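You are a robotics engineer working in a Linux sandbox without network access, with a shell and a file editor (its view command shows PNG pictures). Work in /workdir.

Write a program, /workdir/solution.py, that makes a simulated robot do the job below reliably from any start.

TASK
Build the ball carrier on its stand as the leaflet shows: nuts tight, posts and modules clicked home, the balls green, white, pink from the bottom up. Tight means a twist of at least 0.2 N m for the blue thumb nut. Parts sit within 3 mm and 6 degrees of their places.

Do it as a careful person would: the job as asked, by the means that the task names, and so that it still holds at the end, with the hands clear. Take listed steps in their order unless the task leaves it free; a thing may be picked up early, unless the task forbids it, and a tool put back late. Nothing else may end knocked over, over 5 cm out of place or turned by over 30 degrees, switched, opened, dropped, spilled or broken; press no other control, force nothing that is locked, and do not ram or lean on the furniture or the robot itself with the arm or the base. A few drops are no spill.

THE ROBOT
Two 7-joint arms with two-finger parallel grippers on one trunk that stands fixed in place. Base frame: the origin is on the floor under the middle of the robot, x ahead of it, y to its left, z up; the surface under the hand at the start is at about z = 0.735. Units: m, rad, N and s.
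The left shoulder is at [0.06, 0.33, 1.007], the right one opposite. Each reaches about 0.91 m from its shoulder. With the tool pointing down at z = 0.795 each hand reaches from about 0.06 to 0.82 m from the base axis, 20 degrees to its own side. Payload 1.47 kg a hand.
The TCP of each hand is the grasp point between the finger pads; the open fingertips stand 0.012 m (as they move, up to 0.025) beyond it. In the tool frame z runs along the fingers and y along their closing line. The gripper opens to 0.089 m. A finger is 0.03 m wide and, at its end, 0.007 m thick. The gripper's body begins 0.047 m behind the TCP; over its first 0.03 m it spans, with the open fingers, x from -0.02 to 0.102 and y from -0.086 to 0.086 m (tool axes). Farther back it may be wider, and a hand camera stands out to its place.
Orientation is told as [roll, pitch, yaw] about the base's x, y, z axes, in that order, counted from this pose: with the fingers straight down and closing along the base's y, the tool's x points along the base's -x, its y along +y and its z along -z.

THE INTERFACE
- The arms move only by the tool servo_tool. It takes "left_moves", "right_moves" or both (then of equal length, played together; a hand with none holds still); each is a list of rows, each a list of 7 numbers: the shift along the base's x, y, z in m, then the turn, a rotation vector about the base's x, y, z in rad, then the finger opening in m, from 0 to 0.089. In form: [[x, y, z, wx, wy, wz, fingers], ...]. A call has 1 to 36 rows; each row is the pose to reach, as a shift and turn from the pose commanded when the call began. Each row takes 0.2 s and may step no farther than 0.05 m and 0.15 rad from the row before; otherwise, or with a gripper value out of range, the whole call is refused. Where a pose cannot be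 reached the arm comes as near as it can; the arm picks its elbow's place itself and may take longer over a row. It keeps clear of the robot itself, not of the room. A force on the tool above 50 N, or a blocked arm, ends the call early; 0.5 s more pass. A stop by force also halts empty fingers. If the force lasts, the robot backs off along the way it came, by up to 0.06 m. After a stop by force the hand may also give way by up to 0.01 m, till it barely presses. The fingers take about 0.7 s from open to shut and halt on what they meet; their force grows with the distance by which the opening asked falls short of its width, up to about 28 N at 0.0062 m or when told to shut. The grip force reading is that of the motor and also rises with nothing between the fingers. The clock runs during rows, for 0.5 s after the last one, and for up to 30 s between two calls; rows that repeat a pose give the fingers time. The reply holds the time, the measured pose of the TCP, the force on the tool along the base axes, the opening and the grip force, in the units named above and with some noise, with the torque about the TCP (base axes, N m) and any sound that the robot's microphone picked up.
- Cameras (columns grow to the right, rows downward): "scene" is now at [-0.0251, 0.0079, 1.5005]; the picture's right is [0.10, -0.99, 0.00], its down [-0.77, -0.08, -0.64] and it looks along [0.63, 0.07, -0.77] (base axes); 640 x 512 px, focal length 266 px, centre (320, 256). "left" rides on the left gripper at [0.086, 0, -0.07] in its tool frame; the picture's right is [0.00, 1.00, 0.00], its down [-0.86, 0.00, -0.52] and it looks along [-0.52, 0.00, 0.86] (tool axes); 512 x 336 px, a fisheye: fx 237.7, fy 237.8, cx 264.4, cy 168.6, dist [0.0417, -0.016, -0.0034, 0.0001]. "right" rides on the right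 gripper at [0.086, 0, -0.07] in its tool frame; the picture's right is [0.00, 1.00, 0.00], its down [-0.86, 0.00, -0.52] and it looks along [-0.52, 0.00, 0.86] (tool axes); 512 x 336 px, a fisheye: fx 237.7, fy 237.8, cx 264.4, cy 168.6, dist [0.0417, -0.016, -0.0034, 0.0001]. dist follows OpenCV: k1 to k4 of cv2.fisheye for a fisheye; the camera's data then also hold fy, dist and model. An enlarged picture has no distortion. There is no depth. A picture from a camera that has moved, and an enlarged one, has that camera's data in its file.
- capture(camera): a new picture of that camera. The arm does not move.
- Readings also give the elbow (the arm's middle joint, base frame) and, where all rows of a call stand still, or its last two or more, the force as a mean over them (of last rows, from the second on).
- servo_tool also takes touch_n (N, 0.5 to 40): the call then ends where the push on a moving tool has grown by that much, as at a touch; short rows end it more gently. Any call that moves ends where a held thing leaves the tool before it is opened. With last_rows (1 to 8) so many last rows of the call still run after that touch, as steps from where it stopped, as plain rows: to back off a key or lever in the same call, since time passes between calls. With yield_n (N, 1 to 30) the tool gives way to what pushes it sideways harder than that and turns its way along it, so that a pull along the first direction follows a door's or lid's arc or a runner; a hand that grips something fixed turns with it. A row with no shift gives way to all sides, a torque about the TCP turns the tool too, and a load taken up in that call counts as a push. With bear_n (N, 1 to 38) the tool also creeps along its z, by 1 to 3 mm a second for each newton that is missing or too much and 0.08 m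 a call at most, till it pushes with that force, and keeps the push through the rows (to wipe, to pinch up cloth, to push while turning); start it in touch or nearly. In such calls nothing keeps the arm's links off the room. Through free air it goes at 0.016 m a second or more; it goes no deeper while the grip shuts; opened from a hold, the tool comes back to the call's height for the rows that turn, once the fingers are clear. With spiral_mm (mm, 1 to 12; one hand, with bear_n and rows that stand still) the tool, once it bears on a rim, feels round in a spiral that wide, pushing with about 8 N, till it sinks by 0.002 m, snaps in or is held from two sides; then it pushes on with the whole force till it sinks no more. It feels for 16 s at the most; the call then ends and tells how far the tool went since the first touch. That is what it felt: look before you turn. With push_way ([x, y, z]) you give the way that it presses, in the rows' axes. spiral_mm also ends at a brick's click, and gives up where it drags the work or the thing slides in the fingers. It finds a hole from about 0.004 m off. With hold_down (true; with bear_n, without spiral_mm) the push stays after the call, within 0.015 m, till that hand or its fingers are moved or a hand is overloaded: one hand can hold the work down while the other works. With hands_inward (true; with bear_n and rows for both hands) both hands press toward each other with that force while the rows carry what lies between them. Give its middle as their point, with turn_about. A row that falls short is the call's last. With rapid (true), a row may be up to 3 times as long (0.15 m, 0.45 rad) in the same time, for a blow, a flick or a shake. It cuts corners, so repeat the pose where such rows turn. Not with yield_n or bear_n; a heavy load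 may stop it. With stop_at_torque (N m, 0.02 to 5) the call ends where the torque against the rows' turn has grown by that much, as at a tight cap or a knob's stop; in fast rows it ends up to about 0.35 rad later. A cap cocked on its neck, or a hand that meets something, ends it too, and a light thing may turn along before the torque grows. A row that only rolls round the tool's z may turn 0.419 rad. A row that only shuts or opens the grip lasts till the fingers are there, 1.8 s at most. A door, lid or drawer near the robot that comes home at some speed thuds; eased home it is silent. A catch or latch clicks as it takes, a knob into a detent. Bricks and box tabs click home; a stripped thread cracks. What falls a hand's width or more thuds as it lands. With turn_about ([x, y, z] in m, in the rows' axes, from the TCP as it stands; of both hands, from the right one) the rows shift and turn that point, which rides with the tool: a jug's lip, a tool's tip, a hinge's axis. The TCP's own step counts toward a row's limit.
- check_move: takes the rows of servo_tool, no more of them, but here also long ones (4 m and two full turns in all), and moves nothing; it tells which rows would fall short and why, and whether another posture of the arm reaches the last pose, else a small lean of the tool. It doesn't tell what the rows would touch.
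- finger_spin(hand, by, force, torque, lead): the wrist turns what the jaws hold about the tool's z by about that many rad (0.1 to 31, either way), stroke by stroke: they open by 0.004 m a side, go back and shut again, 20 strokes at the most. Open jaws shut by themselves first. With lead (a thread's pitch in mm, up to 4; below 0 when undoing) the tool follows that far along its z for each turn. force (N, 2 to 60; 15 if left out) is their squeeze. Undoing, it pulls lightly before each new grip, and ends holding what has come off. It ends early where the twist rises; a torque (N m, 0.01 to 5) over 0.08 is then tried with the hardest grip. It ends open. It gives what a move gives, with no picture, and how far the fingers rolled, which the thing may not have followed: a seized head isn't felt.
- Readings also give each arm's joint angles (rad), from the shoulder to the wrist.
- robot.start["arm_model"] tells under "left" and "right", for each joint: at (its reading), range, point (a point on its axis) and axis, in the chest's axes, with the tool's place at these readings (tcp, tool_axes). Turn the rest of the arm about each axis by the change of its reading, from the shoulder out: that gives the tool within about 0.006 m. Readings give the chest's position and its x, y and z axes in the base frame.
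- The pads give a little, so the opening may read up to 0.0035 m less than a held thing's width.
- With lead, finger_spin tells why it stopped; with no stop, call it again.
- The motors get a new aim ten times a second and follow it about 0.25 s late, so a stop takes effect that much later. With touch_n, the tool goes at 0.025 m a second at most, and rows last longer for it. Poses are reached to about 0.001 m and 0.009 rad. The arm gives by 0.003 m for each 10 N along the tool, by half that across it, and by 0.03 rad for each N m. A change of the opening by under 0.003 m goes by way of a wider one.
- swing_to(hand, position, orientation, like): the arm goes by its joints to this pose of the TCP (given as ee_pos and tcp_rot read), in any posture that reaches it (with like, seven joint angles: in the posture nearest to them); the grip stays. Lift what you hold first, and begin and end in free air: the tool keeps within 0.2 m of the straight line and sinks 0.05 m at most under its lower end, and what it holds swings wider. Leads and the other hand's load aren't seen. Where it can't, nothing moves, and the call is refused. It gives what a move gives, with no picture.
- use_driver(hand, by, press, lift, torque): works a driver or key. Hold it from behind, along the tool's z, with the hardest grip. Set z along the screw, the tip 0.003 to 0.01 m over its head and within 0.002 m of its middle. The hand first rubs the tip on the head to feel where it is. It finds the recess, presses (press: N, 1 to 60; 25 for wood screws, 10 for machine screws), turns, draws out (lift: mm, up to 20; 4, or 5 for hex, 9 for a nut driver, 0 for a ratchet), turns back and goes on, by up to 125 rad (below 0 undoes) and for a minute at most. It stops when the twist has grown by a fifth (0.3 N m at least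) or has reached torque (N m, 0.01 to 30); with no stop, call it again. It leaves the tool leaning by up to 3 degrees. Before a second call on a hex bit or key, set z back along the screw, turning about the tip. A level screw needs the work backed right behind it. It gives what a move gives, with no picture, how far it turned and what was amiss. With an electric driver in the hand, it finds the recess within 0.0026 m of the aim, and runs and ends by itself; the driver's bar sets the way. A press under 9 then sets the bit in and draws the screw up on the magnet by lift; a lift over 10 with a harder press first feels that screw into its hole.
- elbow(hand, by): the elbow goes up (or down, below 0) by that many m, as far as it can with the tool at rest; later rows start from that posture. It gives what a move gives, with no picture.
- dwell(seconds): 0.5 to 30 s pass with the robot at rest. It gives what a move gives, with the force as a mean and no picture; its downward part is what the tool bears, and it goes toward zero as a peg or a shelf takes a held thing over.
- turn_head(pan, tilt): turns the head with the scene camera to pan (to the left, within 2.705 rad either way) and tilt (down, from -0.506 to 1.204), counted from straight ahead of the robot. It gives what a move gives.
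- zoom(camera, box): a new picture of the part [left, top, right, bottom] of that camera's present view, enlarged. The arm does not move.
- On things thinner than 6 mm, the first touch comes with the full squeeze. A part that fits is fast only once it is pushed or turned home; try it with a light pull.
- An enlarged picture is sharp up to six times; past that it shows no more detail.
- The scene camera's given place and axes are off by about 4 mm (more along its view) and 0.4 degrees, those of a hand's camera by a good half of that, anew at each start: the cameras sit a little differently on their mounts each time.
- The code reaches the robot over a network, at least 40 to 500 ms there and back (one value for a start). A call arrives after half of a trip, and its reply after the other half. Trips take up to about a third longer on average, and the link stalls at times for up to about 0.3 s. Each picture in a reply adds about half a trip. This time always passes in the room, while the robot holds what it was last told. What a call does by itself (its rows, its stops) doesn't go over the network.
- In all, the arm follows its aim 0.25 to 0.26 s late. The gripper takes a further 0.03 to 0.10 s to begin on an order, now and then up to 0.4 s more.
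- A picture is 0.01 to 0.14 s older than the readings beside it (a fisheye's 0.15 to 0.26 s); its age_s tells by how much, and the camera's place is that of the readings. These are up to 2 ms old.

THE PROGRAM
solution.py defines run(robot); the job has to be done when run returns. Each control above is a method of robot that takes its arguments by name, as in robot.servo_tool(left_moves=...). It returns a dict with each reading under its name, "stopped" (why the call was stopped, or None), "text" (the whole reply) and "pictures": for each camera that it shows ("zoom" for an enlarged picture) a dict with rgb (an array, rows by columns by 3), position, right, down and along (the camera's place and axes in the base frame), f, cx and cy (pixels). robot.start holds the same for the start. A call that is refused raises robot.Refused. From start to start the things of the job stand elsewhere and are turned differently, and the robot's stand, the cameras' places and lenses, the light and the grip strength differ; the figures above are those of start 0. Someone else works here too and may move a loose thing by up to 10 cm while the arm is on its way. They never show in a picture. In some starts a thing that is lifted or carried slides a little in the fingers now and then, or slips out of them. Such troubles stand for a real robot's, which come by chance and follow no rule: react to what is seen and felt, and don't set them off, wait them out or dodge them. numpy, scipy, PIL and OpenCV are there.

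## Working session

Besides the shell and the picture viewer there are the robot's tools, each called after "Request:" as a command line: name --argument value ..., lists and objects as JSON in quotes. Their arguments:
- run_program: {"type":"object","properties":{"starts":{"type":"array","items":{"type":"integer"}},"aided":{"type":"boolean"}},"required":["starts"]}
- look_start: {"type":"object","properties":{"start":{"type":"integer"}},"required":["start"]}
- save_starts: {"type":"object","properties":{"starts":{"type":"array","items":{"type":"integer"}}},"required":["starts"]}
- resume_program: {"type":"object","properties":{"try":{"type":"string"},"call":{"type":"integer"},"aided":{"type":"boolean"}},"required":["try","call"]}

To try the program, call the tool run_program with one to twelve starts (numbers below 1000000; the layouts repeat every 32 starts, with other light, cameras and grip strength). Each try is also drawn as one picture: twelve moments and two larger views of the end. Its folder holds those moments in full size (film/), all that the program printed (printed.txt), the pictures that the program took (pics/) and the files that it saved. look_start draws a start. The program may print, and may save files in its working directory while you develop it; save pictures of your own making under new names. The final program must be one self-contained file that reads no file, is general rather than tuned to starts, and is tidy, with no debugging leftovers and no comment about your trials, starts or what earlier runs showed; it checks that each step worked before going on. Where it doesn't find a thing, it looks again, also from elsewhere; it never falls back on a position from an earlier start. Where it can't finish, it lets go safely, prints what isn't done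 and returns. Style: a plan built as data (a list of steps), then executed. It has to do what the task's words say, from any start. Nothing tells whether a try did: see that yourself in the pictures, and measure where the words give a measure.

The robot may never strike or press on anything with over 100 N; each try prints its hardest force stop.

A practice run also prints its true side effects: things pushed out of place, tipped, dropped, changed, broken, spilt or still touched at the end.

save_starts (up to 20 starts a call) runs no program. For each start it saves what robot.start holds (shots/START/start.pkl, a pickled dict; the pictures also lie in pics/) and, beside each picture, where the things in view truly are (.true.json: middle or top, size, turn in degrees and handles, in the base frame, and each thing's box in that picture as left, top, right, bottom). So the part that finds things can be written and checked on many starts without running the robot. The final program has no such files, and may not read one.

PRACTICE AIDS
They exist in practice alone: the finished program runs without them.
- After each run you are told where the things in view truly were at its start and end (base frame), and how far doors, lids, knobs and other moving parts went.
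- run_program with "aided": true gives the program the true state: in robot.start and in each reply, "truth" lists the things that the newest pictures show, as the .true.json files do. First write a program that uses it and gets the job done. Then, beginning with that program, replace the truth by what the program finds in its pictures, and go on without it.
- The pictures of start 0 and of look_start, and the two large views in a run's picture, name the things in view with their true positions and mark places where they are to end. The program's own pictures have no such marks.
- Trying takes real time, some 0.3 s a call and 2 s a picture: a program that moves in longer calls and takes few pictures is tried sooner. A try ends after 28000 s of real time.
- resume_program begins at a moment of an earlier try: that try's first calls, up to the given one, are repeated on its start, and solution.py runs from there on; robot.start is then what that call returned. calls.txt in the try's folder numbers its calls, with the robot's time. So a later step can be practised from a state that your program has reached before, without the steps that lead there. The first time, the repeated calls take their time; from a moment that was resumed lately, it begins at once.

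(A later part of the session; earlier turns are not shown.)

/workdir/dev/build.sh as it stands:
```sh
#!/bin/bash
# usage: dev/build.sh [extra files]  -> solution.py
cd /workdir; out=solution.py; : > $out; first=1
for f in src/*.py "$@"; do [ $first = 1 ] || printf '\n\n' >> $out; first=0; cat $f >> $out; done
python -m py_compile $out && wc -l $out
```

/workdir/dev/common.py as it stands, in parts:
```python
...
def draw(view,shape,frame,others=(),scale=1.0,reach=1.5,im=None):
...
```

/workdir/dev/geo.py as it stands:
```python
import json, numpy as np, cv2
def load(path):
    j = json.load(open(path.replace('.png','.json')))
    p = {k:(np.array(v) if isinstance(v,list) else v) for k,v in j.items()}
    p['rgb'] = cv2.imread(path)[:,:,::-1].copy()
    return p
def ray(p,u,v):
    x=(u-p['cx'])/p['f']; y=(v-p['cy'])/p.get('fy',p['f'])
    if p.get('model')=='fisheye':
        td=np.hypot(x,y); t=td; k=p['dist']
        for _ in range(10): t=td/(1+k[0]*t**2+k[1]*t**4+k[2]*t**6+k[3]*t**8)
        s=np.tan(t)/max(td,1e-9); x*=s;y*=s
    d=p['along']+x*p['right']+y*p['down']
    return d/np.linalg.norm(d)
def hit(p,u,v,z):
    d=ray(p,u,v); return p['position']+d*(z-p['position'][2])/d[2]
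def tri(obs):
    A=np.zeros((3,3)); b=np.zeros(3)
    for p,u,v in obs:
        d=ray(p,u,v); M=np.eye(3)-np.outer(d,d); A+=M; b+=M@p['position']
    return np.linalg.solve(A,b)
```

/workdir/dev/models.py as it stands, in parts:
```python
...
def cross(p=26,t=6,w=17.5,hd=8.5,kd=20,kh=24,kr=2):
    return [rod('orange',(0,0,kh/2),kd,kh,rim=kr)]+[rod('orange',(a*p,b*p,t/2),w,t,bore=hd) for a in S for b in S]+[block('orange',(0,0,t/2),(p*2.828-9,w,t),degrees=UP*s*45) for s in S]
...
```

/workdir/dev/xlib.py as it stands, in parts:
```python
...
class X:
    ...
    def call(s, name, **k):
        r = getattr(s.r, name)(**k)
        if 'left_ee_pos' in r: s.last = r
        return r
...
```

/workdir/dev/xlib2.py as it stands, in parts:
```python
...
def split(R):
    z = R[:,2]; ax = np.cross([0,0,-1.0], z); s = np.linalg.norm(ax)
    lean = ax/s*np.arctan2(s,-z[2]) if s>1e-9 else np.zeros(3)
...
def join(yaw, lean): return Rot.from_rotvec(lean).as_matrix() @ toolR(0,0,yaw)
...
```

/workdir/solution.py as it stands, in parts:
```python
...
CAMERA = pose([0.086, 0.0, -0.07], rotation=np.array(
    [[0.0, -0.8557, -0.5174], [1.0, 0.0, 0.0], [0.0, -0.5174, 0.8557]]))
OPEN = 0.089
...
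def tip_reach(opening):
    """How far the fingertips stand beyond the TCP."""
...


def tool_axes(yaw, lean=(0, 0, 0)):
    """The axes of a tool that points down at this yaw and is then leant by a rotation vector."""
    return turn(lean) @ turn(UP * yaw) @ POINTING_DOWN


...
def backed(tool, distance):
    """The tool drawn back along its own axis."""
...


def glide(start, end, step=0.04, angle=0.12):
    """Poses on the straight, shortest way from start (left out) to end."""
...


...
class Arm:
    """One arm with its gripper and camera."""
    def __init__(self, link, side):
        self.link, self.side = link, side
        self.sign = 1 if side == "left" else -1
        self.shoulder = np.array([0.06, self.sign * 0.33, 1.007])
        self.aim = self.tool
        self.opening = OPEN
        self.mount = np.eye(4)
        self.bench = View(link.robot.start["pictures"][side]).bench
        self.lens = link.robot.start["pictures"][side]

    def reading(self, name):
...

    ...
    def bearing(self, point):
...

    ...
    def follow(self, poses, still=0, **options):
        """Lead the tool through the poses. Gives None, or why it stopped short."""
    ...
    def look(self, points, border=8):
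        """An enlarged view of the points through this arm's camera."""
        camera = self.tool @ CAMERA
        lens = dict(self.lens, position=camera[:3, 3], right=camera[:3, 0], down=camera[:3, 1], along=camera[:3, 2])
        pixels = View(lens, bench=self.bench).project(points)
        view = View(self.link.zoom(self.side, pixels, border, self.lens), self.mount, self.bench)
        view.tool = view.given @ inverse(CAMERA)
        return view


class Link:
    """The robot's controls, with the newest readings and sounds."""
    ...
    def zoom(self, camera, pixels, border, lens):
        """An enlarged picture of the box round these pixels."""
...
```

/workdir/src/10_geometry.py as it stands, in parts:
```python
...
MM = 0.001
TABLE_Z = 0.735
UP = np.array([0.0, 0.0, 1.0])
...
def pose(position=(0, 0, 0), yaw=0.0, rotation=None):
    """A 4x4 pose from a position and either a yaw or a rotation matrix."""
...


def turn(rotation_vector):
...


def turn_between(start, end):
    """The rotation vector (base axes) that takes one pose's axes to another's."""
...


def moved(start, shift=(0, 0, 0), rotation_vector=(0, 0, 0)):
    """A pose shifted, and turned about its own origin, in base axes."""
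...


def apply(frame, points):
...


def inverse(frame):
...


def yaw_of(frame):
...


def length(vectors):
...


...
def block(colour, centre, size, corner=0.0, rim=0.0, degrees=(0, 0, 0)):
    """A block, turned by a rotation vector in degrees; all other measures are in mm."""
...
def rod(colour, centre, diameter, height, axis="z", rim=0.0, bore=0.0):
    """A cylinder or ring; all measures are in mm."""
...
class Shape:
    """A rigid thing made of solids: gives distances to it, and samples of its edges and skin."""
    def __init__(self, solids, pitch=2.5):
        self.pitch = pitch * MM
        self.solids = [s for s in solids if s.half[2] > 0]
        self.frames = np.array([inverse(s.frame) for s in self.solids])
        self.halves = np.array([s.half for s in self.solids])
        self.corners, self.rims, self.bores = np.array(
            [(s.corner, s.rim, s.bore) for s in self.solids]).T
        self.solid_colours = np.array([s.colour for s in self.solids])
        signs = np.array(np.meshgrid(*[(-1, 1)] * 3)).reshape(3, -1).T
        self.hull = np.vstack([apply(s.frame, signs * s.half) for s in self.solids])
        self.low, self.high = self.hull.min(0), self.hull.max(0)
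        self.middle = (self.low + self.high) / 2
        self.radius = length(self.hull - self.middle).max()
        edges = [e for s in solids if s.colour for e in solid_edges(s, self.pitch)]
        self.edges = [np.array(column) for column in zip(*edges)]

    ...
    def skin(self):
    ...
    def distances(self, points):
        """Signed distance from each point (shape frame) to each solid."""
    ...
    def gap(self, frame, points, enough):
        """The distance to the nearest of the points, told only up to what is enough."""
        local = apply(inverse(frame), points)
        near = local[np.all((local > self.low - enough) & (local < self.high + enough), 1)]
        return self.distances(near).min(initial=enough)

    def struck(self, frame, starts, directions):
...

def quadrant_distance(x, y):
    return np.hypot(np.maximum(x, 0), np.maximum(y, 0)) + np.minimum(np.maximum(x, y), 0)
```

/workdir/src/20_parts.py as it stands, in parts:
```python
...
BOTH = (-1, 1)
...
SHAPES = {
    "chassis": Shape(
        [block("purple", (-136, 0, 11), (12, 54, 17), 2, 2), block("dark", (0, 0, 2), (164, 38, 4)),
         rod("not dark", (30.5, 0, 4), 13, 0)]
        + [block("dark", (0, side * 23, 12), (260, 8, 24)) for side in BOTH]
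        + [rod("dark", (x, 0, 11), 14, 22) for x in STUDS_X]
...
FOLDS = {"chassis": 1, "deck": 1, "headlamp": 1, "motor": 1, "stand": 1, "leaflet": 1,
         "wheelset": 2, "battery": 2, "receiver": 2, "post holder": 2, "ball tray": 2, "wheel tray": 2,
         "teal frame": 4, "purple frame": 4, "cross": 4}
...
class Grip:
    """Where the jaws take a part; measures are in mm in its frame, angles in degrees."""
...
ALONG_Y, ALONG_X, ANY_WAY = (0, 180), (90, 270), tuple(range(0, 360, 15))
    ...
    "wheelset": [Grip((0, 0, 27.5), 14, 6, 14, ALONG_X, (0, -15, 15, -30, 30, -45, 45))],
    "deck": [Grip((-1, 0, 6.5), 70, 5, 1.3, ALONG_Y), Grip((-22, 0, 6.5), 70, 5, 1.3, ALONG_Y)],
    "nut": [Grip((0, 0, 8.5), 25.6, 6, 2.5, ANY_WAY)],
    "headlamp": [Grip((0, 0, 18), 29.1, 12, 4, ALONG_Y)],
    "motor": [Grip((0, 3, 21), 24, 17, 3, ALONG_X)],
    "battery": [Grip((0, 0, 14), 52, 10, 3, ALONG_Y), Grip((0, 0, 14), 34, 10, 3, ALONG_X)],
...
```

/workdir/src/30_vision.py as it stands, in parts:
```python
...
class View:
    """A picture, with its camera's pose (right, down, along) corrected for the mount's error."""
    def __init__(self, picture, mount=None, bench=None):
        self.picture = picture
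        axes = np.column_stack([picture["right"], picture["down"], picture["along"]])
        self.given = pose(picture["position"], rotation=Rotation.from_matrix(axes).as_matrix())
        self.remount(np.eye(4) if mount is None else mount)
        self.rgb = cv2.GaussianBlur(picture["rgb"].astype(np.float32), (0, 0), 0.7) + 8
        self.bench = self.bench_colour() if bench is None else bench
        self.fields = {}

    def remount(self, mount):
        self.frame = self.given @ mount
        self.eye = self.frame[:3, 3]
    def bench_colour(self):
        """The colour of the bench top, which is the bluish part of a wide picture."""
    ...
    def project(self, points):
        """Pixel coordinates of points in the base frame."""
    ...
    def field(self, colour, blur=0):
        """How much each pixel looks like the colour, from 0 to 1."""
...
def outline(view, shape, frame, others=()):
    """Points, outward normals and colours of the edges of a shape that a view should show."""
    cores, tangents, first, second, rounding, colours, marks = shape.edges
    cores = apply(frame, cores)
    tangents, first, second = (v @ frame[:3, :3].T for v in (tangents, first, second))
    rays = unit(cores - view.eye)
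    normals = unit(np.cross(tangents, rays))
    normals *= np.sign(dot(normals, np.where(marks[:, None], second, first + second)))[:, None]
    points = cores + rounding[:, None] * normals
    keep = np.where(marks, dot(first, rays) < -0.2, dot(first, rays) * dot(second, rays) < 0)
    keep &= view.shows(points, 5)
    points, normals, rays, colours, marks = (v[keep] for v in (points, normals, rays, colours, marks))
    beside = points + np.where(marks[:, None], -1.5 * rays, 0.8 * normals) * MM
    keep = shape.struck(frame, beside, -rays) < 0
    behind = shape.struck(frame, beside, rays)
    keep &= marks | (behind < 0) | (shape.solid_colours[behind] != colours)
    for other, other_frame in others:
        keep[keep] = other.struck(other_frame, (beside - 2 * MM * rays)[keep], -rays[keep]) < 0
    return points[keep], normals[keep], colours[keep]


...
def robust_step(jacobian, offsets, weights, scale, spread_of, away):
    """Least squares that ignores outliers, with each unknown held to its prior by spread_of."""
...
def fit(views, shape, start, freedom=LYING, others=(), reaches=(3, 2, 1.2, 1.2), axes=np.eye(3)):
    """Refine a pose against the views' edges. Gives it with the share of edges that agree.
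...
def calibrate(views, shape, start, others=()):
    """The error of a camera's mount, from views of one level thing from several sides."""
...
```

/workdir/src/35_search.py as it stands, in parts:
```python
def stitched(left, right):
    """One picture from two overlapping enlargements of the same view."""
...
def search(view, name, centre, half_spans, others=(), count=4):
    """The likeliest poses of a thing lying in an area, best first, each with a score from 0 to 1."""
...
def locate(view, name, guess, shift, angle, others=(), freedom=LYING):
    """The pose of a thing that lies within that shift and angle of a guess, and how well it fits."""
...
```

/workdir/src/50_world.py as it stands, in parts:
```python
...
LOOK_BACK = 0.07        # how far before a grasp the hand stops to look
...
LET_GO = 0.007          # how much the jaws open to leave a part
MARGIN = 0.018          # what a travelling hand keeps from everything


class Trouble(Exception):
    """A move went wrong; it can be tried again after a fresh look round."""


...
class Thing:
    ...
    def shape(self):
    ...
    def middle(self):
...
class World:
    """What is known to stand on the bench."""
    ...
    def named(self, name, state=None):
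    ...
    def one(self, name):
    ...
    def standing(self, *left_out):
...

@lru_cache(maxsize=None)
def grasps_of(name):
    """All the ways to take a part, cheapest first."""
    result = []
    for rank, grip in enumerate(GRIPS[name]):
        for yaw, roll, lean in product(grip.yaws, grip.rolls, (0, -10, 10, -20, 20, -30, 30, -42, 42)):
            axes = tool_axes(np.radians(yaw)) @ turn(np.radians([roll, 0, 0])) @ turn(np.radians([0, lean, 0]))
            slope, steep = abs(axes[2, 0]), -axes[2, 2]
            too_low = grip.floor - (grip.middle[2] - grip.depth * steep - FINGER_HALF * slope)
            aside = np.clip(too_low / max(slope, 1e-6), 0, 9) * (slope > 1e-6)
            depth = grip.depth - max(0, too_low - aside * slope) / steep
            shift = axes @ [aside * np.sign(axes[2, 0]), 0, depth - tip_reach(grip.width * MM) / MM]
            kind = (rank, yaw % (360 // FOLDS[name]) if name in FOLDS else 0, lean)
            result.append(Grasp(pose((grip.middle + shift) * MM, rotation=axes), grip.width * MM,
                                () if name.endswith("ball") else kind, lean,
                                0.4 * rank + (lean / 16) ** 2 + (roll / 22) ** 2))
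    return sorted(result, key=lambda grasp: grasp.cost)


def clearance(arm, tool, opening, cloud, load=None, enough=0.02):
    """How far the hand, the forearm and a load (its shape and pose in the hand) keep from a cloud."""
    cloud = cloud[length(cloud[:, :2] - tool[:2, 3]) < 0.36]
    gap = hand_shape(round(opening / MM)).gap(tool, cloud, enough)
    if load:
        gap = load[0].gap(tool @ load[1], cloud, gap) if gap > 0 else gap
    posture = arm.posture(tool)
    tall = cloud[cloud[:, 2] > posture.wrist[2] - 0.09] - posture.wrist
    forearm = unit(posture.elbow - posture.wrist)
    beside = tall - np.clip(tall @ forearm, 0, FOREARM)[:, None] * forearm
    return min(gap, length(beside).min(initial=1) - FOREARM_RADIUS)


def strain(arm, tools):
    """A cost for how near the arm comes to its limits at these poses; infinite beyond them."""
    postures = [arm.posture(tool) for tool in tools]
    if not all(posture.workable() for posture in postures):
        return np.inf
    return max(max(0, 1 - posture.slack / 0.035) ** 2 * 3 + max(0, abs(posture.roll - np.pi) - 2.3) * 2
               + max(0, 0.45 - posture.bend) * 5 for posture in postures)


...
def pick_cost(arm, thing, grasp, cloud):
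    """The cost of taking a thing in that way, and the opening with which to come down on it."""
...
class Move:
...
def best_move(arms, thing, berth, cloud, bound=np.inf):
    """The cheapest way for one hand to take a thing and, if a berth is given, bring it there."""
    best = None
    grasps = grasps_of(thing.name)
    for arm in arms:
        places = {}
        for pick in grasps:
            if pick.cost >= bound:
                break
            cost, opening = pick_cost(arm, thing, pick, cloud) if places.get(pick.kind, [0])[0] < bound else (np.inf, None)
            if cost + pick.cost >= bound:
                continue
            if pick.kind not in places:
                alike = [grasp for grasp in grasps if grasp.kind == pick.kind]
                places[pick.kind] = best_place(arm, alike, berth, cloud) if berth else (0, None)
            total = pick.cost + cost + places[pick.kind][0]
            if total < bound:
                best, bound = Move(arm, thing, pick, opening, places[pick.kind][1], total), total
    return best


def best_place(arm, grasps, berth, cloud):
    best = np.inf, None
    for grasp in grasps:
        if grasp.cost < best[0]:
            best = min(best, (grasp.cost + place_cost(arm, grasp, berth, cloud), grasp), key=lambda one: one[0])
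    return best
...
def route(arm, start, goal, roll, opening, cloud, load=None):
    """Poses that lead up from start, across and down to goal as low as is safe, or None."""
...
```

```bash
cd /workdir && python - <<'E'
p='src/10_geometry.py'; s=open(p).read()
s=s.replace('''        signs = np.array(np.meshgrid(*[(-1, 1)] * 3)).reshape(3, -1).T
        self.hull = np.vstack([apply(s.frame, signs * s.half) for s in self.solids])
''','''        boxes = np.array([apply(s.frame, list(product((-1, 1), repeat=3)) * s.half) for s in self.solids])
        self.lows, self.highs, self.hull = boxes.min(1), boxes.max(1), boxes.reshape(-1, 3)
''')
s=s.replace('''        near = local[np.all((local > self.low - enough) & (local < self.high + enough), 1)]
        return self.distances(near).min(initial=enough)
''','''        near = local[within(local, self.low - enough, self.high + enough)]
        near = near[within(near[:, None], self.lows - enough, self.highs + enough).any(1)]
        return self.distances(near).min(initial=enough)
''')
s=s.replace('''def quadrant_distance(x, y):''','''def within(points, low, high):
    inside = (points > low) & (points < high)
    return inside[..., 0] & inside[..., 1] & inside[..., 2]


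def quadrant_distance(x, y):''')
open(p,'w').write(s)

p='src/20_parts.py'; s=open(p).read()
s=s.replace('"motor": [Grip((0, 3, 21), 24, 17, 3, ALONG_X)]','"motor": [Grip((0, 3, 22), 24, 10, 10, ALONG_X)]')
s=s.replace('''"deck": [Grip((-1, 0, 6.5), 70, 5, 1.3, ALONG_Y), Grip((-22, 0, 6.5), 70, 5, 1.3, ALONG_Y)],''','''"deck": [Grip((x, 0, 6.5), width, 5, 1.3, ALONG_Y) for x, width in ((-1, 70), (-22, 70), (35, 54))],''')
open(p,'w').write(s)

p='src/40_arm.py'; s=open(p).read()
i=s.index('@lru_cache(maxsize=None)\ndef hand_shape'); j=s.index('def tool_axes')
s=s[:i]+'''@lru_cache(maxsize=None)
def jaws_shape(opening_mm):
    """The two fingers with their knuckles, in the tool's frame."""
    jaw, tip = opening_mm / 2, tip_reach(opening_mm * MM) / MM
    knuckle = 54 + 0.72 * jaw
    return Shape([block("", (0, side * (jaw + thick / 2), tip - (near + far) / 2), (2 * FINGER_HALF, thick, far - near))
                  for thick, near, far in ((7.5, 0, 4), (10.5, 4, 8), (13, 8, 42)) for side in BOTH]
                 + [block("", (0, side * (jaw + knuckle) / 2, (tip - 128) / 2), (18, knuckle - jaw, tip + 52))
                    for side in BOTH])


@lru_cache(maxsize=None)
def hand_shape(opening_mm):
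    """The whole gripper with its camera and the wrist."""
    return Shape(jaws_shape(opening_mm).solids
                 + [block("", (0, 0, -62.5), (40, 104, 29), 4), block("", (-9, 0, -116), (92, 104, 78), 8),
                    block("", (92, 0, -81), (28, 28, 28)), block("", (65, 0, -108), (70, 26, 46)),
                    rod("", (0, 0, -222), 88, 134)])


'''+s[j:]
s=s.replace('''        view.tool = view.given @ inverse(CAMERA)
        return view
''','''        view.tool = view.given @ inverse(CAMERA)
        view.jaws = [(jaws_shape(round(self.width / MM)), view.tool)]
        return view
''')
s=s.replace('''        self.bench = self.bench_colour() if bench is None else bench
''','')
open(p,'w').write(s)

p='src/30_vision.py'; s=open(p).read()
s=s.replace('''        self.fields = {}

''','''        self.fields = {}
        self.jaws = []

''')
s=s.replace('for other, other_frame in others:','for other, other_frame in [*others, *view.jaws]:')
open(p,'w').write(s)

p='src/50_world.py'; s=open(p).read()
s=s.replace('''    cloud = cloud[length(cloud[:, :2] - tool[:2, 3]) < 0.36]
''','')
s=s.replace('''    best = None
    grasps = grasps_of(thing.name)
    for arm in arms:
        places = {}
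        for pick in grasps:
            if pick.cost >= bound:
                break
            cost, opening = pick_cost(arm, thing, pick, cloud) if places.get(pick.kind, [0])[0] < bound else (np.inf, None)
            if cost + pick.cost >= bound:
                continue
            if pick.kind not in places:
                alike = [grasp for grasp in grasps if grasp.kind == pick.kind]
                places[pick.kind] = best_place(arm, alike, berth, cloud) if berth else (0, None)
            total = pick.cost + cost + places[pick.kind][0]
            if total < bound:
                best, bound = Move(arm, thing, pick, opening, places[pick.kind][1], total), total
    return best


def best_place(arm, grasps, berth, cloud):
    best = np.inf, None
    for grasp in grasps:
        if grasp.cost < best[0]:
''','''    best, places = None, {}
    round_thing = around(cloud, thing.middle)
    for pick, arm in product(grasps_of(thing.name), arms):
        if pick.cost + places.get((arm, pick.kind), [0])[0] >= bound - CHEAP:
            continue
        cost, opening = pick_cost(arm, thing, pick, round_thing)
        if pick.cost + cost < bound:
            if (arm, pick.kind) not in places:
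                places[arm, pick.kind] = best_place(arm, thing.name, pick.kind, berth, cloud) if berth else (0, None)
            total = pick.cost + cost + places[arm, pick.kind][0]
            if total < bound:
                best, bound = Move(arm, thing, pick, opening, places[arm, pick.kind][1], total), total
    return best


def best_place(arm, name, kind, berth, cloud):
    best, cloud = (np.inf, None), around(cloud, berth.frame[:3, 3])
    for grasp in grasps_of(name):
        if grasp.kind == kind and grasp.cost < best[0] - CHEAP:
''')
s=s.replace('''def strain(arm''','''def around(cloud, point):
    """The part of a cloud that a hand working at the point could meet."""
    return cloud[length(cloud[:, :2] - point[:2]) < 0.15 + 1.5 * (cloud[:, 2] - TABLE_Z)]


def strain(arm''')
s=s.replace('''

class Trouble(Exception)''','''CHEAP = 0.1             # costs that differ by less count as the same


class Trouble(Exception)''',1).replace('everything\n\nCHEAP','everything\nCHEAP')
open(p,'w').write(s)
E
cat > src/70_eyes.py <<'E'
# ------------------------------------------------------------------ looking

WORK_AREA = np.array([[0.24, -0.5], [0.92, 0.66]])
FIXTURES = ("post holder", "ball tray", "wheel tray")
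HOLDER_X = (-69, -23, 23, 69)
SURE = 0.55                                  # a search's score that leaves no doubt
PROPPED = (1, 1, 6 * MM, 0.04, 0.04, 1)      # the freedom of a thing that may lie on a tray


class Mover:
    """Takes the hands from place to place, one at a time and clear of all that is known."""

    def __init__(self, link, world):
        self.link, self.world = link, world
        self.arms = [Arm(link, side) for side in ("left", "right")]

    def travel(self, arm, goal, load=None):
        for other in self.arms:
            if other is not arm:
                self.park(other)
        arm.aim = arm.tool
        cloud = self.world.cloud() if self.world.things else np.zeros((0, 3))
        path = route(arm, arm.aim, goal, arm.roll, max(arm.opening, arm.width), cloud, load)
        if path is None:
            raise Trouble("no clear way for the hand")
        arm.parked = False
        stop = arm.follow(path, still=1)
        if stop and (stop != "out of reach" or length(arm.tool[:3, 3] - goal[:3, 3]) > 0.01):
            raise Trouble(stop)

    def park(self, arm):
        """Take an arm out of the way and out of the head's view, with its elbow up."""
        if arm.parked:
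            return
        arm.aim, yaw = arm.tool, arm.sign * 2.6
        goal = pose([0.27, arm.sign * 0.54, 1.08], rotation=tool_axes(yaw))
        cloud = self.world.cloud() if self.world.things else np.zeros((0, 3))
        arm.follow(route(arm, arm.aim, goal, arm.roll, arm.opening, cloud)
                   or glide(arm.aim, backed(arm.aim, LOOK_BACK)))
        if length(arm.tool[:3, 3] - goal[:3, 3]) > 0.1:
            raise Trouble("the hand did not get clear")
        if abs(arm.reading("joint angles")[2]) > 0.5:
            self.link.call("swing_to", hand=arm.side, position=list(goal[:3, 3]), orientation=[0, 0, yaw],
                           like=[-0.78, -0.6, 0, 2.25, 0, 1.5, -1.3])
        arm.parked = True

    def vantage(self, arms, point, distance, yaws=np.arange(0, 360, 30)):
        """A hand and its pose for a steep look at the point; the yaws count from the arm's bearing."""
        best, cloud = (np.inf, None, None), around(self.world.cloud(), point)
        ray = np.array([-0.375, 0, 0.927])
        for lean, yaw, arm in product((0, 20, -20, 40, -40), yaws, arms):
            axes = tool_axes(arm.bearing(point) + np.radians(yaw)) @ turn([0, np.radians(lean), 0])
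            tool = pose(point - axes @ (CAMERA[:3, 3] + distance * ray), rotation=axes)
            cost = (lean / 25) ** 2 + 10 * (1 + (axes @ ray)[2]) + strain(arm, [tool]) + 0.3 * arm.parked
            if cost < best[0] and clearance(arm, tool, OPEN, cloud) > MARGIN:
                best = cost, arm, tool
        return best[1:]


class Lookout:
    """Keeps the world up to date by the head's camera and the hands'."""

    def __init__(self, link, world, mover):
        self.link, self.world, self.mover = link, world, mover
        self.mount = np.eye(4)
        self.lens = self.view = None

    def overview(self):
        """The whole work area from the head, with the arms out of the way."""
        for arm in self.mover.arms:
            self.mover.park(arm)
        if self.lens is None:
            self.link.call("turn_head", pan=0.08, tilt=0.9)
            self.lens = self.link.call("capture", camera="scene")["pictures"]["scene"]
        corners = View(self.lens).project(np.array([[x, y, TABLE_Z] for x, y in product(*WORK_AREA.T)]))
        (left, top), (right, bottom) = corners.min(0).astype(int), corners.max(0).astype(int)
        width = int(0.56 * (right - left))
        top = (top + bottom) // 2 - int(0.45 * width)
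        tiles = [self.link.call("zoom", camera="scene", box=[int(x), int(top), int(x + width), int(top + 0.8 * width)])
                 for x in (left, right - width)]
        self.view = View(stitched(*(tile["pictures"]["zoom"] for tile in tiles)), self.mount)
        return self.view

    def peek(self, arms, point, distance, radius, **options):
        """A hand's view of a patch of the bench, or None if no hand gets there."""
        arm, tool = self.mover.vantage(arms, point, distance, **options)
        if arm is None:
            return None
        arm.opening = OPEN
        self.mover.travel(arm, tool)
        return arm.look(point + radius * np.array([[1, 0, 0], [-1, 0, 0], [0, 1, 0], [0, -1, 0]]))

    def spot(self, view, name, centre, half_spans, least=SURE, itself=None):
        """The pose of a thing of that name in a view, at a place that no other is known to fill."""
        known = self.world.standing(itself)
        for frame, score in search(view, name, centre, half_spans, self.world.others(itself)):
            body = apply(frame, SHAPES[name].skin[::5])
            if score > least and all(other.shape.gap(other.frame, body, MM) > -6 * MM and (
                    other.name != name or length(other.frame[:3, 3] - frame[:3, 3]) > 0.02) for other in known):
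                return frame
        return None

    def seek(self, name, itself=None):
        """The pose of a thing: looked for from the head, then by the hands all over the work area."""
        centre, half_spans = WORK_AREA.mean(0), np.ptp(WORK_AREA, axis=0) / 2
        frame = self.spot(self.view, name, centre, half_spans, SURE, itself)
        if frame is not None:
            return frame
        patches = [np.array([x, y, TABLE_Z]) for x in (0.72, 0.42) for y in (-0.27, 0.05, 0.4)]
        hint = self.spot(self.view, name, centre, half_spans, 0.35, itself)
        for patch in patches if hint is None else [hint[:3, 3], *patches]:
            view = self.peek(self.mover.arms, patch, 0.36, 0.22)
            frame = view and self.spot(view, name, patch, (0.22, 0.22), SURE, itself)
            if frame is not None:
                return frame
        raise Trouble(f"the {name} is nowhere to be seen")

    def survey(self):
        """Find the fixtures and all the parts, and set the cameras right."""
        world, view = self.world, self.overview()
        world.things.clear()
        world.things.append(Thing("stand", self.seek("stand"), "fixed"))
        for aside in (0.01, 0.8):
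            guess = pose(world.one("stand").frame[:3, 3] + [0.145, aside, 0])
            frame = locate(view, "leaflet", guess, 0.09, 0.15)[0]
            world.things.append(Thing("leaflet", locate(view, "leaflet", frame, 0.02, 0.04)[0], "fixed"))
        for name in FIXTURES:
            world.things.append(Thing(name, self.seek(name), "fixed"))
        world.things += [Thing("post", world.one("post holder").frame @ pose([x * MM, 0, 0.015])) for x in HOLDER_X]
        unseen = [step.part for step in PLAN if step.part != "post"] + ["gear"]
        for name in sorted(unseen, key=lambda name: name == "white ball"):
            frame = self.spot(view, name, WORK_AREA.mean(0), np.ptp(WORK_AREA, axis=0) / 2)
            if frame is not None:
                world.things.append(Thing(name, frame, "fixed" if name == "gear" else "loose"))
                unseen.remove(name)
        if "deck" in unseen:
            world.things.append(Thing("deck", self.seek("deck")))
            unseen.remove("deck")
        for arm in self.mover.arms[::-1]:
            self.calibrate_hand(arm)
        self.calibrate_head()
        for name in unseen:
            if name != "gear":
                world.things.append(Thing(name, self.seek(name)))

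    def calibrate_hand(self, arm):
        """Measure how a hand's camera sits, by looking at both ends of the deck from two sides."""
        deck = self.world.one("deck")
        for _ in range(3):
            views = [self.peek([arm], apply(deck.frame, [x, 0, 0.01]), 0.19, 0.085, yaws=yaws)
                     for x, yaws in ((-0.06, (90, 60)), (0.06, (90, 60)), (0.06, (270, 240)), (-0.06, (270, 240)))]
            views = [view for view in views if view]
            if len(views) > 2:
                others = self.world.others(deck)
                start = locate(views[0], "deck", deck.frame, 0.025, 0.05, others)[0]
                mount, frame, share = calibrate(views, deck.shape, start, others)
                log("calibrated", arm.side, len(views), share, mount[:3, 3] / MM, np.degrees(turn_between(np.eye(4), mount)), frame)
                if share > 0.6:
                    arm.mount = mount
                    return
            self.refresh()
        raise Trouble("a hand's camera could not be set right")

    def calibrate_head(self):
        """Correct the head's camera, and all that it found, by what the hands see of the fixtures."""
        eye, axes = self.view.eye, self.view.frame[:3, :3]
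        rows, offsets, measured = [], [], {}
        for thing in map(self.world.one, ("wheel tray", "stand", "post holder")):
            view = self.peek(self.mover.arms, thing.middle, 0.2 if thing.name == "stand" else 0.3, thing.shape.radius + 0.02)
            frame, share = locate(view, thing.name, thing.frame, 0.025, 0.04, self.world.others(thing)) if view else (None, 0)
            log("fixture", thing.name, share, frame, thing.frame)
            if share > 0.4:
                measured[thing] = frame
                for end in (thing.shape.low, thing.shape.high):
                    seen, true = apply(thing.frame, end), apply(frame, end)
                    for normal in np.linalg.svd([seen - eye])[2][1:]:
                        rows.append(np.hstack([normal @ axes, np.cross(seen - eye, normal) @ axes]))
                        offsets.append((true - seen) @ normal)
        if self.world.one("stand") not in measured:
            raise Trouble("the stand could not be measured")
        step = robust_step(np.array(rows), np.array(offsets), 0.1, 0.03, [4 * MM] * 3 + [0.007] * 3, np.zeros(6))
        change = self.view.frame @ pose(step[:3], rotation=turn(step[3:])) @ inverse(self.view.frame)
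        self.mount = self.mount @ pose(step[:3], rotation=turn(step[3:]))
        self.view.remount(self.mount)
        for thing in self.world.things:
            ray = apply(change, thing.middle) - self.view.eye
            shift = self.view.eye + ray * (thing.middle[2] - self.view.eye[2]) / ray[2] - thing.middle
            thing.frame = measured.get(thing, moved(thing.frame, shift, UP * yaw_of(change)))
        for post, x in zip(self.world.named("post"), HOLDER_X):
            post.frame = self.world.one("post holder").frame @ pose([x * MM, 0, 0.015])

    def refresh(self, lost=None):
        """Check from the head that the loose parts lie where they were; look for those that do not."""
        view = self.overview()
        for thing in self.world.things:
            if thing.state == "loose" and thing.name != "post" and thing is not lost:
                share = locate(view, thing.name, thing.frame, 5 * MM, 0.04, self.world.others(thing))[1]
                if share < 0.45:
                    frame = self.spot(view, thing.name, thing.middle, (0.16, 0.16), SURE, thing)
                    log("doubt", thing.name, share, thing.frame, frame)
                    thing.frame = thing.frame if frame is None else frame
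        if lost:
            lost.state = "held"
            lost.frame, lost.state = self.seek(lost.name, lost), "loose"

    def inspect(self, arm, thing):
        """Measure a loose thing from close by. Tells whether it is there."""
        view = arm.look(apply(thing.frame, thing.shape.hull), 22)
        others = self.world.others(thing)
        if thing.name == "post":
            frame, share = locate(view, "post", thing.frame, 4 * MM, 0, others, (1, 1, MM, 0.02, 0.02, 1e-5))
        else:
            found = search(view, thing.name, thing.middle, (thing.shape.radius + 0.02,) * 2, others, 2)
            frame, share = found[0] if found else (thing.frame, 0)
            if any(tray.shape.gap(tray.frame, apply(frame, thing.shape.skin), MM) < MM
                   for tray in map(self.world.one, FIXTURES)):
                frame, share = fit([view], thing.shape, frame, PROPPED if thing.name in FOLDS else PROPPED[:3] + (1e-5,) * 3, others)
        log("inspect", thing.name, share, frame, thing.frame)
        if share > 0.45:
            thing.frame = frame
        return share > 0.45
E
sed -i 's/        self.opening = OPEN$/        self.opening, self.parked = OPEN, False/' src/40_arm.py
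cat > dev/devlog.py <<'E'
import pickle, time, base64, zlib
def _fmt(v):
    if isinstance(v,np.ndarray) and v.shape==(4,4):
        rv=np.degrees(turn_between(pose(yaw=yaw_of(v)),v))
        return '[%.1f %.1f %.1f y%.1f%s]'%(*(v[:3,3]-[0,0,TABLE_Z])*1e3,np.degrees(yaw_of(v)),' t%.1f,%.1f'%tuple(rv[:2]) if length(rv)>0.05 else '')
    if isinstance(v,np.ndarray): return '('+' '.join('%.2f'%x for x in v.ravel())+')'
    if isinstance(v,float): return '%.2f'%v
    return str(v)
_L={'n':0,'t':0,'f':None,'t0':time.time()}
def log(*a):
    if _L['f'] is None: _L['f']=open('log.txt','w')
    _L['f'].write('%d t%.0f '%(_L['n'],_L['t'])+' '.join(map(_fmt,a))+'\n'); _L['f'].flush()
_call=Link.call
def _logged(self,control,**k):
    _L['n']+=1
    r=_call(self,control,**k)
    _L['t']=r.get('clock',_L['t'])
    keep=[l for l in r['text'].split('\n') if l.strip() and not l.startswith(('left_','right_','chest','head','clock','left joints','right joints'))]
    if keep and control not in ('zoom','capture'): log('   >',control,' / '.join(keep)[:400])
    if 'truth' in r: _L['truth']=r['truth']
    return r
Link.call=_logged
E
cat > dev/r_survey.py <<'E'
def run(robot):
    link=Link(robot); world=World(); mover=Mover(link,world); look=Lookout(link,world,mover)
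    look.survey()
    look.refresh()
    for t in world.things: log(t.name,t.middle*1e3,np.degrees(yaw_of(t.frame)))
    print('done',_L['n'],round(time.time()-_L['t0']))
E
dev/build.sh dev/devlog.py dev/r_survey.py
```

```text
1348 solution.py
```

Request:
run_program --starts '[11,15]'

```text
start 11: the program ran to its end; ended at 138 s after 40 calls; force stops 0; side effects: none; picture: runs/010_start11/film.png
truly, at the start (base frame, m): cart chassis middle [0.521, 0.218, 0.758], turned -93.0 degrees; wheelset middle [0.715, 0.274, 0.765], turned 109.0 degrees; wheelset middle [0.536, 0.442, 0.763], turned -167.0 degrees; cart deck middle [0.513, -0.066, 0.743], turned -90.0 degrees; teal rack frame middle [0.418, 0.104, 0.74], turned -108.0 degrees; purple rack frame middle [0.419, 0.277, 0.74], turned -114.0 degrees; green cargo ball middle [0.624, -0.384, 0.761], turned 39.0 degrees; white cargo ball middle [0.74, -0.267, 0.761], turned 142.0 degrees; pink cargo ball middle [0.507, -0.361, 0.761], turned -163.0 degrees; rack cross middle [0.423, 0.445, 0.747], turned 36.0 degrees; blue thumb nut middle [0.404, -0.205, 0.742], turned 14.0 degrees; blue thumb nut middle [0.683, 0.21, 0.742], turned -130.0 degrees; drive motor middle [0.513, -0.248, 0.752], turned 103.0 degrees; battery block middle [0.612, 0.205, 0.75], turned -134.0 degrees; receiver block middle [0.7, -0.084, 0.746], turned -56.0 degrees; headlamp middle [0.413, -0.031, 0.75], turned -56.0 degrees
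truly, at the end (base frame, m): cart chassis middle [0.521, 0.218, 0.758], turned -93.0 degrees; wheelset middle [0.715, 0.274, 0.765], turned 109.0 degrees; wheelset middle [0.536, 0.442, 0.763], turned -167.0 degrees; cart deck middle [0.513, -0.066, 0.743], turned -90.0 degrees; teal rack frame middle [0.418, 0.104, 0.74], turned -108.0 degrees; purple rack frame middle [0.419, 0.277, 0.74], turned -114.0 degrees; green cargo ball middle [0.624, -0.384, 0.761], turned 39.0 degrees; white cargo ball middle [0.74, -0.267, 0.761], turned 142.0 degrees; pink cargo ball middle [0.507, -0.361, 0.761], turned -163.0 degrees; rack cross middle [0.423, 0.445, 0.747], turned 36.0 degrees; blue thumb nut middle [0.404, -0.205, 0.742], turned 14.0 degrees; blue thumb nut middle [0.683, 0.21, 0.742], turned -130.0 degrees; drive motor middle [0.513, -0.248, 0.752], turned 103.0 degrees; battery block middle [0.612, 0.205, 0.75], turned -134.0 degrees; receiver block middle [0.7, -0.084, 0.746], turned -56.0 degrees; headlamp middle [0.413, -0.031, 0.75], turned -56.0 degrees
done 40 127

start 15: the program crashed; ended at 168 s after 49 calls; force stops 0; side effects: none; picture: runs/010_start15/film.png
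truly, at the start (base frame, m): cart chassis middle [0.584, 0.252, 0.758], turned -92.0 degrees; wheelset middle [0.725, 0.544, 0.763], turned -159.0 degrees; wheelset middle [0.708, 0.295, 0.765], turned 46.0 degrees; cart deck middle [0.514, -0.037, 0.743], turned -83.0 degrees; teal rack frame middle [0.459, 0.197, 0.74], turned -86.0 degrees; purple rack frame middle [0.478, 0.322, 0.74], turned 45.0 degrees; green cargo ball middle [0.737, -0.318, 0.761], turned 113.0 degrees; white cargo ball middle [0.594, -0.314, 0.761], turned -167.0 degrees; pink cargo ball middle [0.86, -0.24, 0.761], turned -97.0 degrees; rack cross middle [0.518, 0.502, 0.747], turned -176.0 degrees; blue thumb nut middle [0.782, 0.068, 0.742], turned 98.0 degrees; blue thumb nut middle [0.6, -0.032, 0.742], turned -114.0 degrees; drive motor middle [0.554, -0.226, 0.752], turned -106.0 degrees; battery block middle [0.74, 0.182, 0.75], turned -12.0 degrees; receiver block middle [0.505, -0.313, 0.746], turned -45.0 degrees; headlamp middle [0.437, -0.264, 0.75], turned 24.0 degrees
truly, at the end (base frame, m): cart chassis middle [0.584, 0.252, 0.758], turned -92.0 degrees; wheelset middle [0.725, 0.544, 0.763], turned -159.0 degrees; wheelset middle [0.708, 0.295, 0.765], turned 46.0 degrees; cart deck middle [0.514, -0.037, 0.743], turned -83.0 degrees; teal rack frame middle [0.459, 0.197, 0.74], turned -86.0 degrees; purple rack frame middle [0.478, 0.322, 0.74], turned 45.0 degrees; green cargo ball middle [0.737, -0.318, 0.761], turned 113.0 degrees; white cargo ball middle [0.594, -0.314, 0.761], turned -167.0 degrees; pink cargo ball middle [0.86, -0.24, 0.761], turned -97.0 degrees; rack cross middle [0.518, 0.502, 0.747], turned -176.0 degrees; blue thumb nut middle [0.782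, 0.068, 0.742], turned 98.0 degrees; blue thumb nut middle [0.6, -0.032, 0.742], turned -114.0 degrees; drive motor middle [0.554, -0.226, 0.752], turned -106.0 degrees; battery block middle [0.74, 0.182, 0.75], turned -12.0 degrees; receiver block middle [0.505, -0.313, 0.746], turned -45.0 degrees; headlamp middle [0.437, -0.264, 0.75], turned 24.0 degrees
Traceback (most recent call last):
  File "solution.py", line 1345, in run
    look.survey()
    ~~~~~~~~~~~^^
  File "solution.py", line 1239, in survey
    world.things.append(Thing(name, self.seek(name)))
                                    ~~~~~~~~~^^^^^^
  File "solution.py", line 1211, in seek
    raise Trouble(f"the {name} is nowhere to be seen")
<run_path>.Trouble: the wheelset is nowhere to be seen
```

```bash
cd /workdir; cat runs/010_start11/log.txt runs/010_start15/log.txt | cut -c1-250
```

```text
16 t62 calibrated right 4 0.98 (0.14 -2.77 -3.04) (0.00 -0.23 0.08) [512.3 -66.4 -0.0 y-89.9]
26 t91 calibrated left 4 0.97 (-1.24 1.31 4.03) (-0.03 -0.09 0.19) [512.4 -65.1 0.0 y-90.0]
28 t97 fixture wheel tray 0.45 [656.1 337.2 0.0 y89.9] [663.1 330.6 0.0 y89.3]
30 t103 fixture stand 0.64 [622.4 60.2 0.0 y-90.1] [627.0 53.4 -0.0 y-90.5]
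34 t116 fixture post holder 0.52 [680.7 -241.0 -0.0 y90.1] [682.8 -248.6 0.0 y89.3]
40 t138 stand (622.39 60.16 750.40) -90.10
40 t138 leaflet (838.03 57.64 865.70) 1.24
40 t138 leaflet (847.87 868.80 865.70) -0.21
40 t138 post holder (680.70 -241.03 742.50) 90.08
40 t138 ball tray (612.10 -240.74 739.00) 89.88
40 t138 wheel tray (656.06 337.23 739.00) 89.94
40 t138 post (680.80 -310.03 833.25) 90.08
40 t138 post (680.73 -264.03 833.25) 90.08
40 t138 post (680.66 -218.03 833.25) 90.08
40 t138 post (680.60 -172.03 833.25) 90.08
40 t138 chassis (519.53 219.37 757.80) -93.28
40 t138 wheelset (534.73 443.54 762.50) 13.29
40 t138 deck (510.90 -65.79 743.10) -90.01
40 t138 nut (402.62 -205.89 742.00) 0.48
40 t138 nut (681.86 210.98 742.00) 0.48
40 t138 headlamp (410.77 -31.05 750.00) -56.42
40 t138 motor (511.52 -248.76 752.25) 101.93
40 t138 battery (610.63 205.55 750.00) 45.74
40 t138 receiver (699.89 -84.91 746.00) 123.44
40 t138 teal frame (417.04 105.05 740.00) 72.42
40 t138 purple frame (417.61 278.36 740.00) 65.24
40 t138 green ball (623.08 -386.48 761.00) 0.48
40 t138 pink ball (505.42 -363.15 761.00) 0.48
40 t138 cross (422.73 447.18 747.00) 35.94
40 t138 gear (543.38 568.39 748.00) 0.48
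40 t138 white ball (739.17 -268.86 761.00) 0.48
40 t138 wheelset (715.02 273.85 762.50) 108.33
16 t61 calibrated right 4 0.96 (-1.95 1.41 -0.77) (-0.05 -0.19 0.02) [514.5 -37.2 -0.0 y-83.0]
27 t91 calibrated left 4 0.97 (0.48 -0.16 -0.55) (-0.04 0.10 0.01) [513.3 -37.7 -0.0 y-83.0]
29 t99 fixture wheel tray 0.41 [705.7 383.0 -0.0 y90.0] [712.3 397.7 -0.0 y89.7]
31 t104 fixture stand 0.67 [672.3 109.0 0.0 y-89.9] [677.2 117.6 0.0 y-90.5]
35 t117 fixture post holder 0.71 [736.6 -190.0 0.0 y90.0] [732.9 -183.5 0.0 y89.4]
```

```bash
cd /workdir; ls runs/010_start15/pics | grep png | tr '\n' ' '; cat > dev/t9.py <<'E'
exec(open('/workdir/dev/common.py').read())
from geo import load
R='/workdir/runs/010_start15/pics/'
fs=sorted(glob.glob(R+'*zoom.png'))
def mnt(t,r): return pose(np.array(t)*MM,rotation=turn(np.radians(r)))
ML=mnt((0.48,-0.16,-0.55),(-0.04,0.10,0.01)); MR=mnt((-1.95,1.41,-0.77),(-0.05,-0.19,0.02))
ims=[]
for f,m,side,n,p in ((fs[10],ML,'left','wheel tray',(705.7,383,90)),(fs[11],ML,'left','stand',(672.3,109,-89.9)),(fs[12],MR,'right','post holder',(736.6,-190,90))):
    v=View(load(f),m,View(load(R+f'000_{side}.png')).bench); fr=pose([p[0]*MM,p[1]*MM,0.735],np.radians(p[2]))
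    ims.append(draw(v,SHAPES[n],fr,scale=1.2)); ims.append(cv2.resize(cv2.cvtColor((v.field('wood')*255).astype(np.uint8),cv2.COLOR_GRAY2BGR),None,fx=1.2,fy=1.2))
H=max(i.shape[0] for i in ims);W=max(i.shape[1] for i in ims); M=np.zeros((2*H,3*W,3),np.uint8)
for k,i in enumerate(ims): M[k%2*H:k%2*H+i.shape[0],k//2*W:k//2*W+i.shape[1]]=i
cv2.imwrite('/tmp/m.png',M)
E
python dev/t9.py
```

```text
000_left.png 000_right.png 000_scene.png 007_scene.png 008_zoom.png 009_zoom.png 012_zoom.png 014_zoom.png 018_zoom.png 020_zoom.png 026_zoom.png 028_zoom.png 032_zoom.png 034_zoom.png 037_zoom.png 039_zoom.png 045_zoom.png 048_zoom.png 050_zoom.png 056_zoom.png 059_zoom.png 061_zoom.png 064_zoom.png 
```

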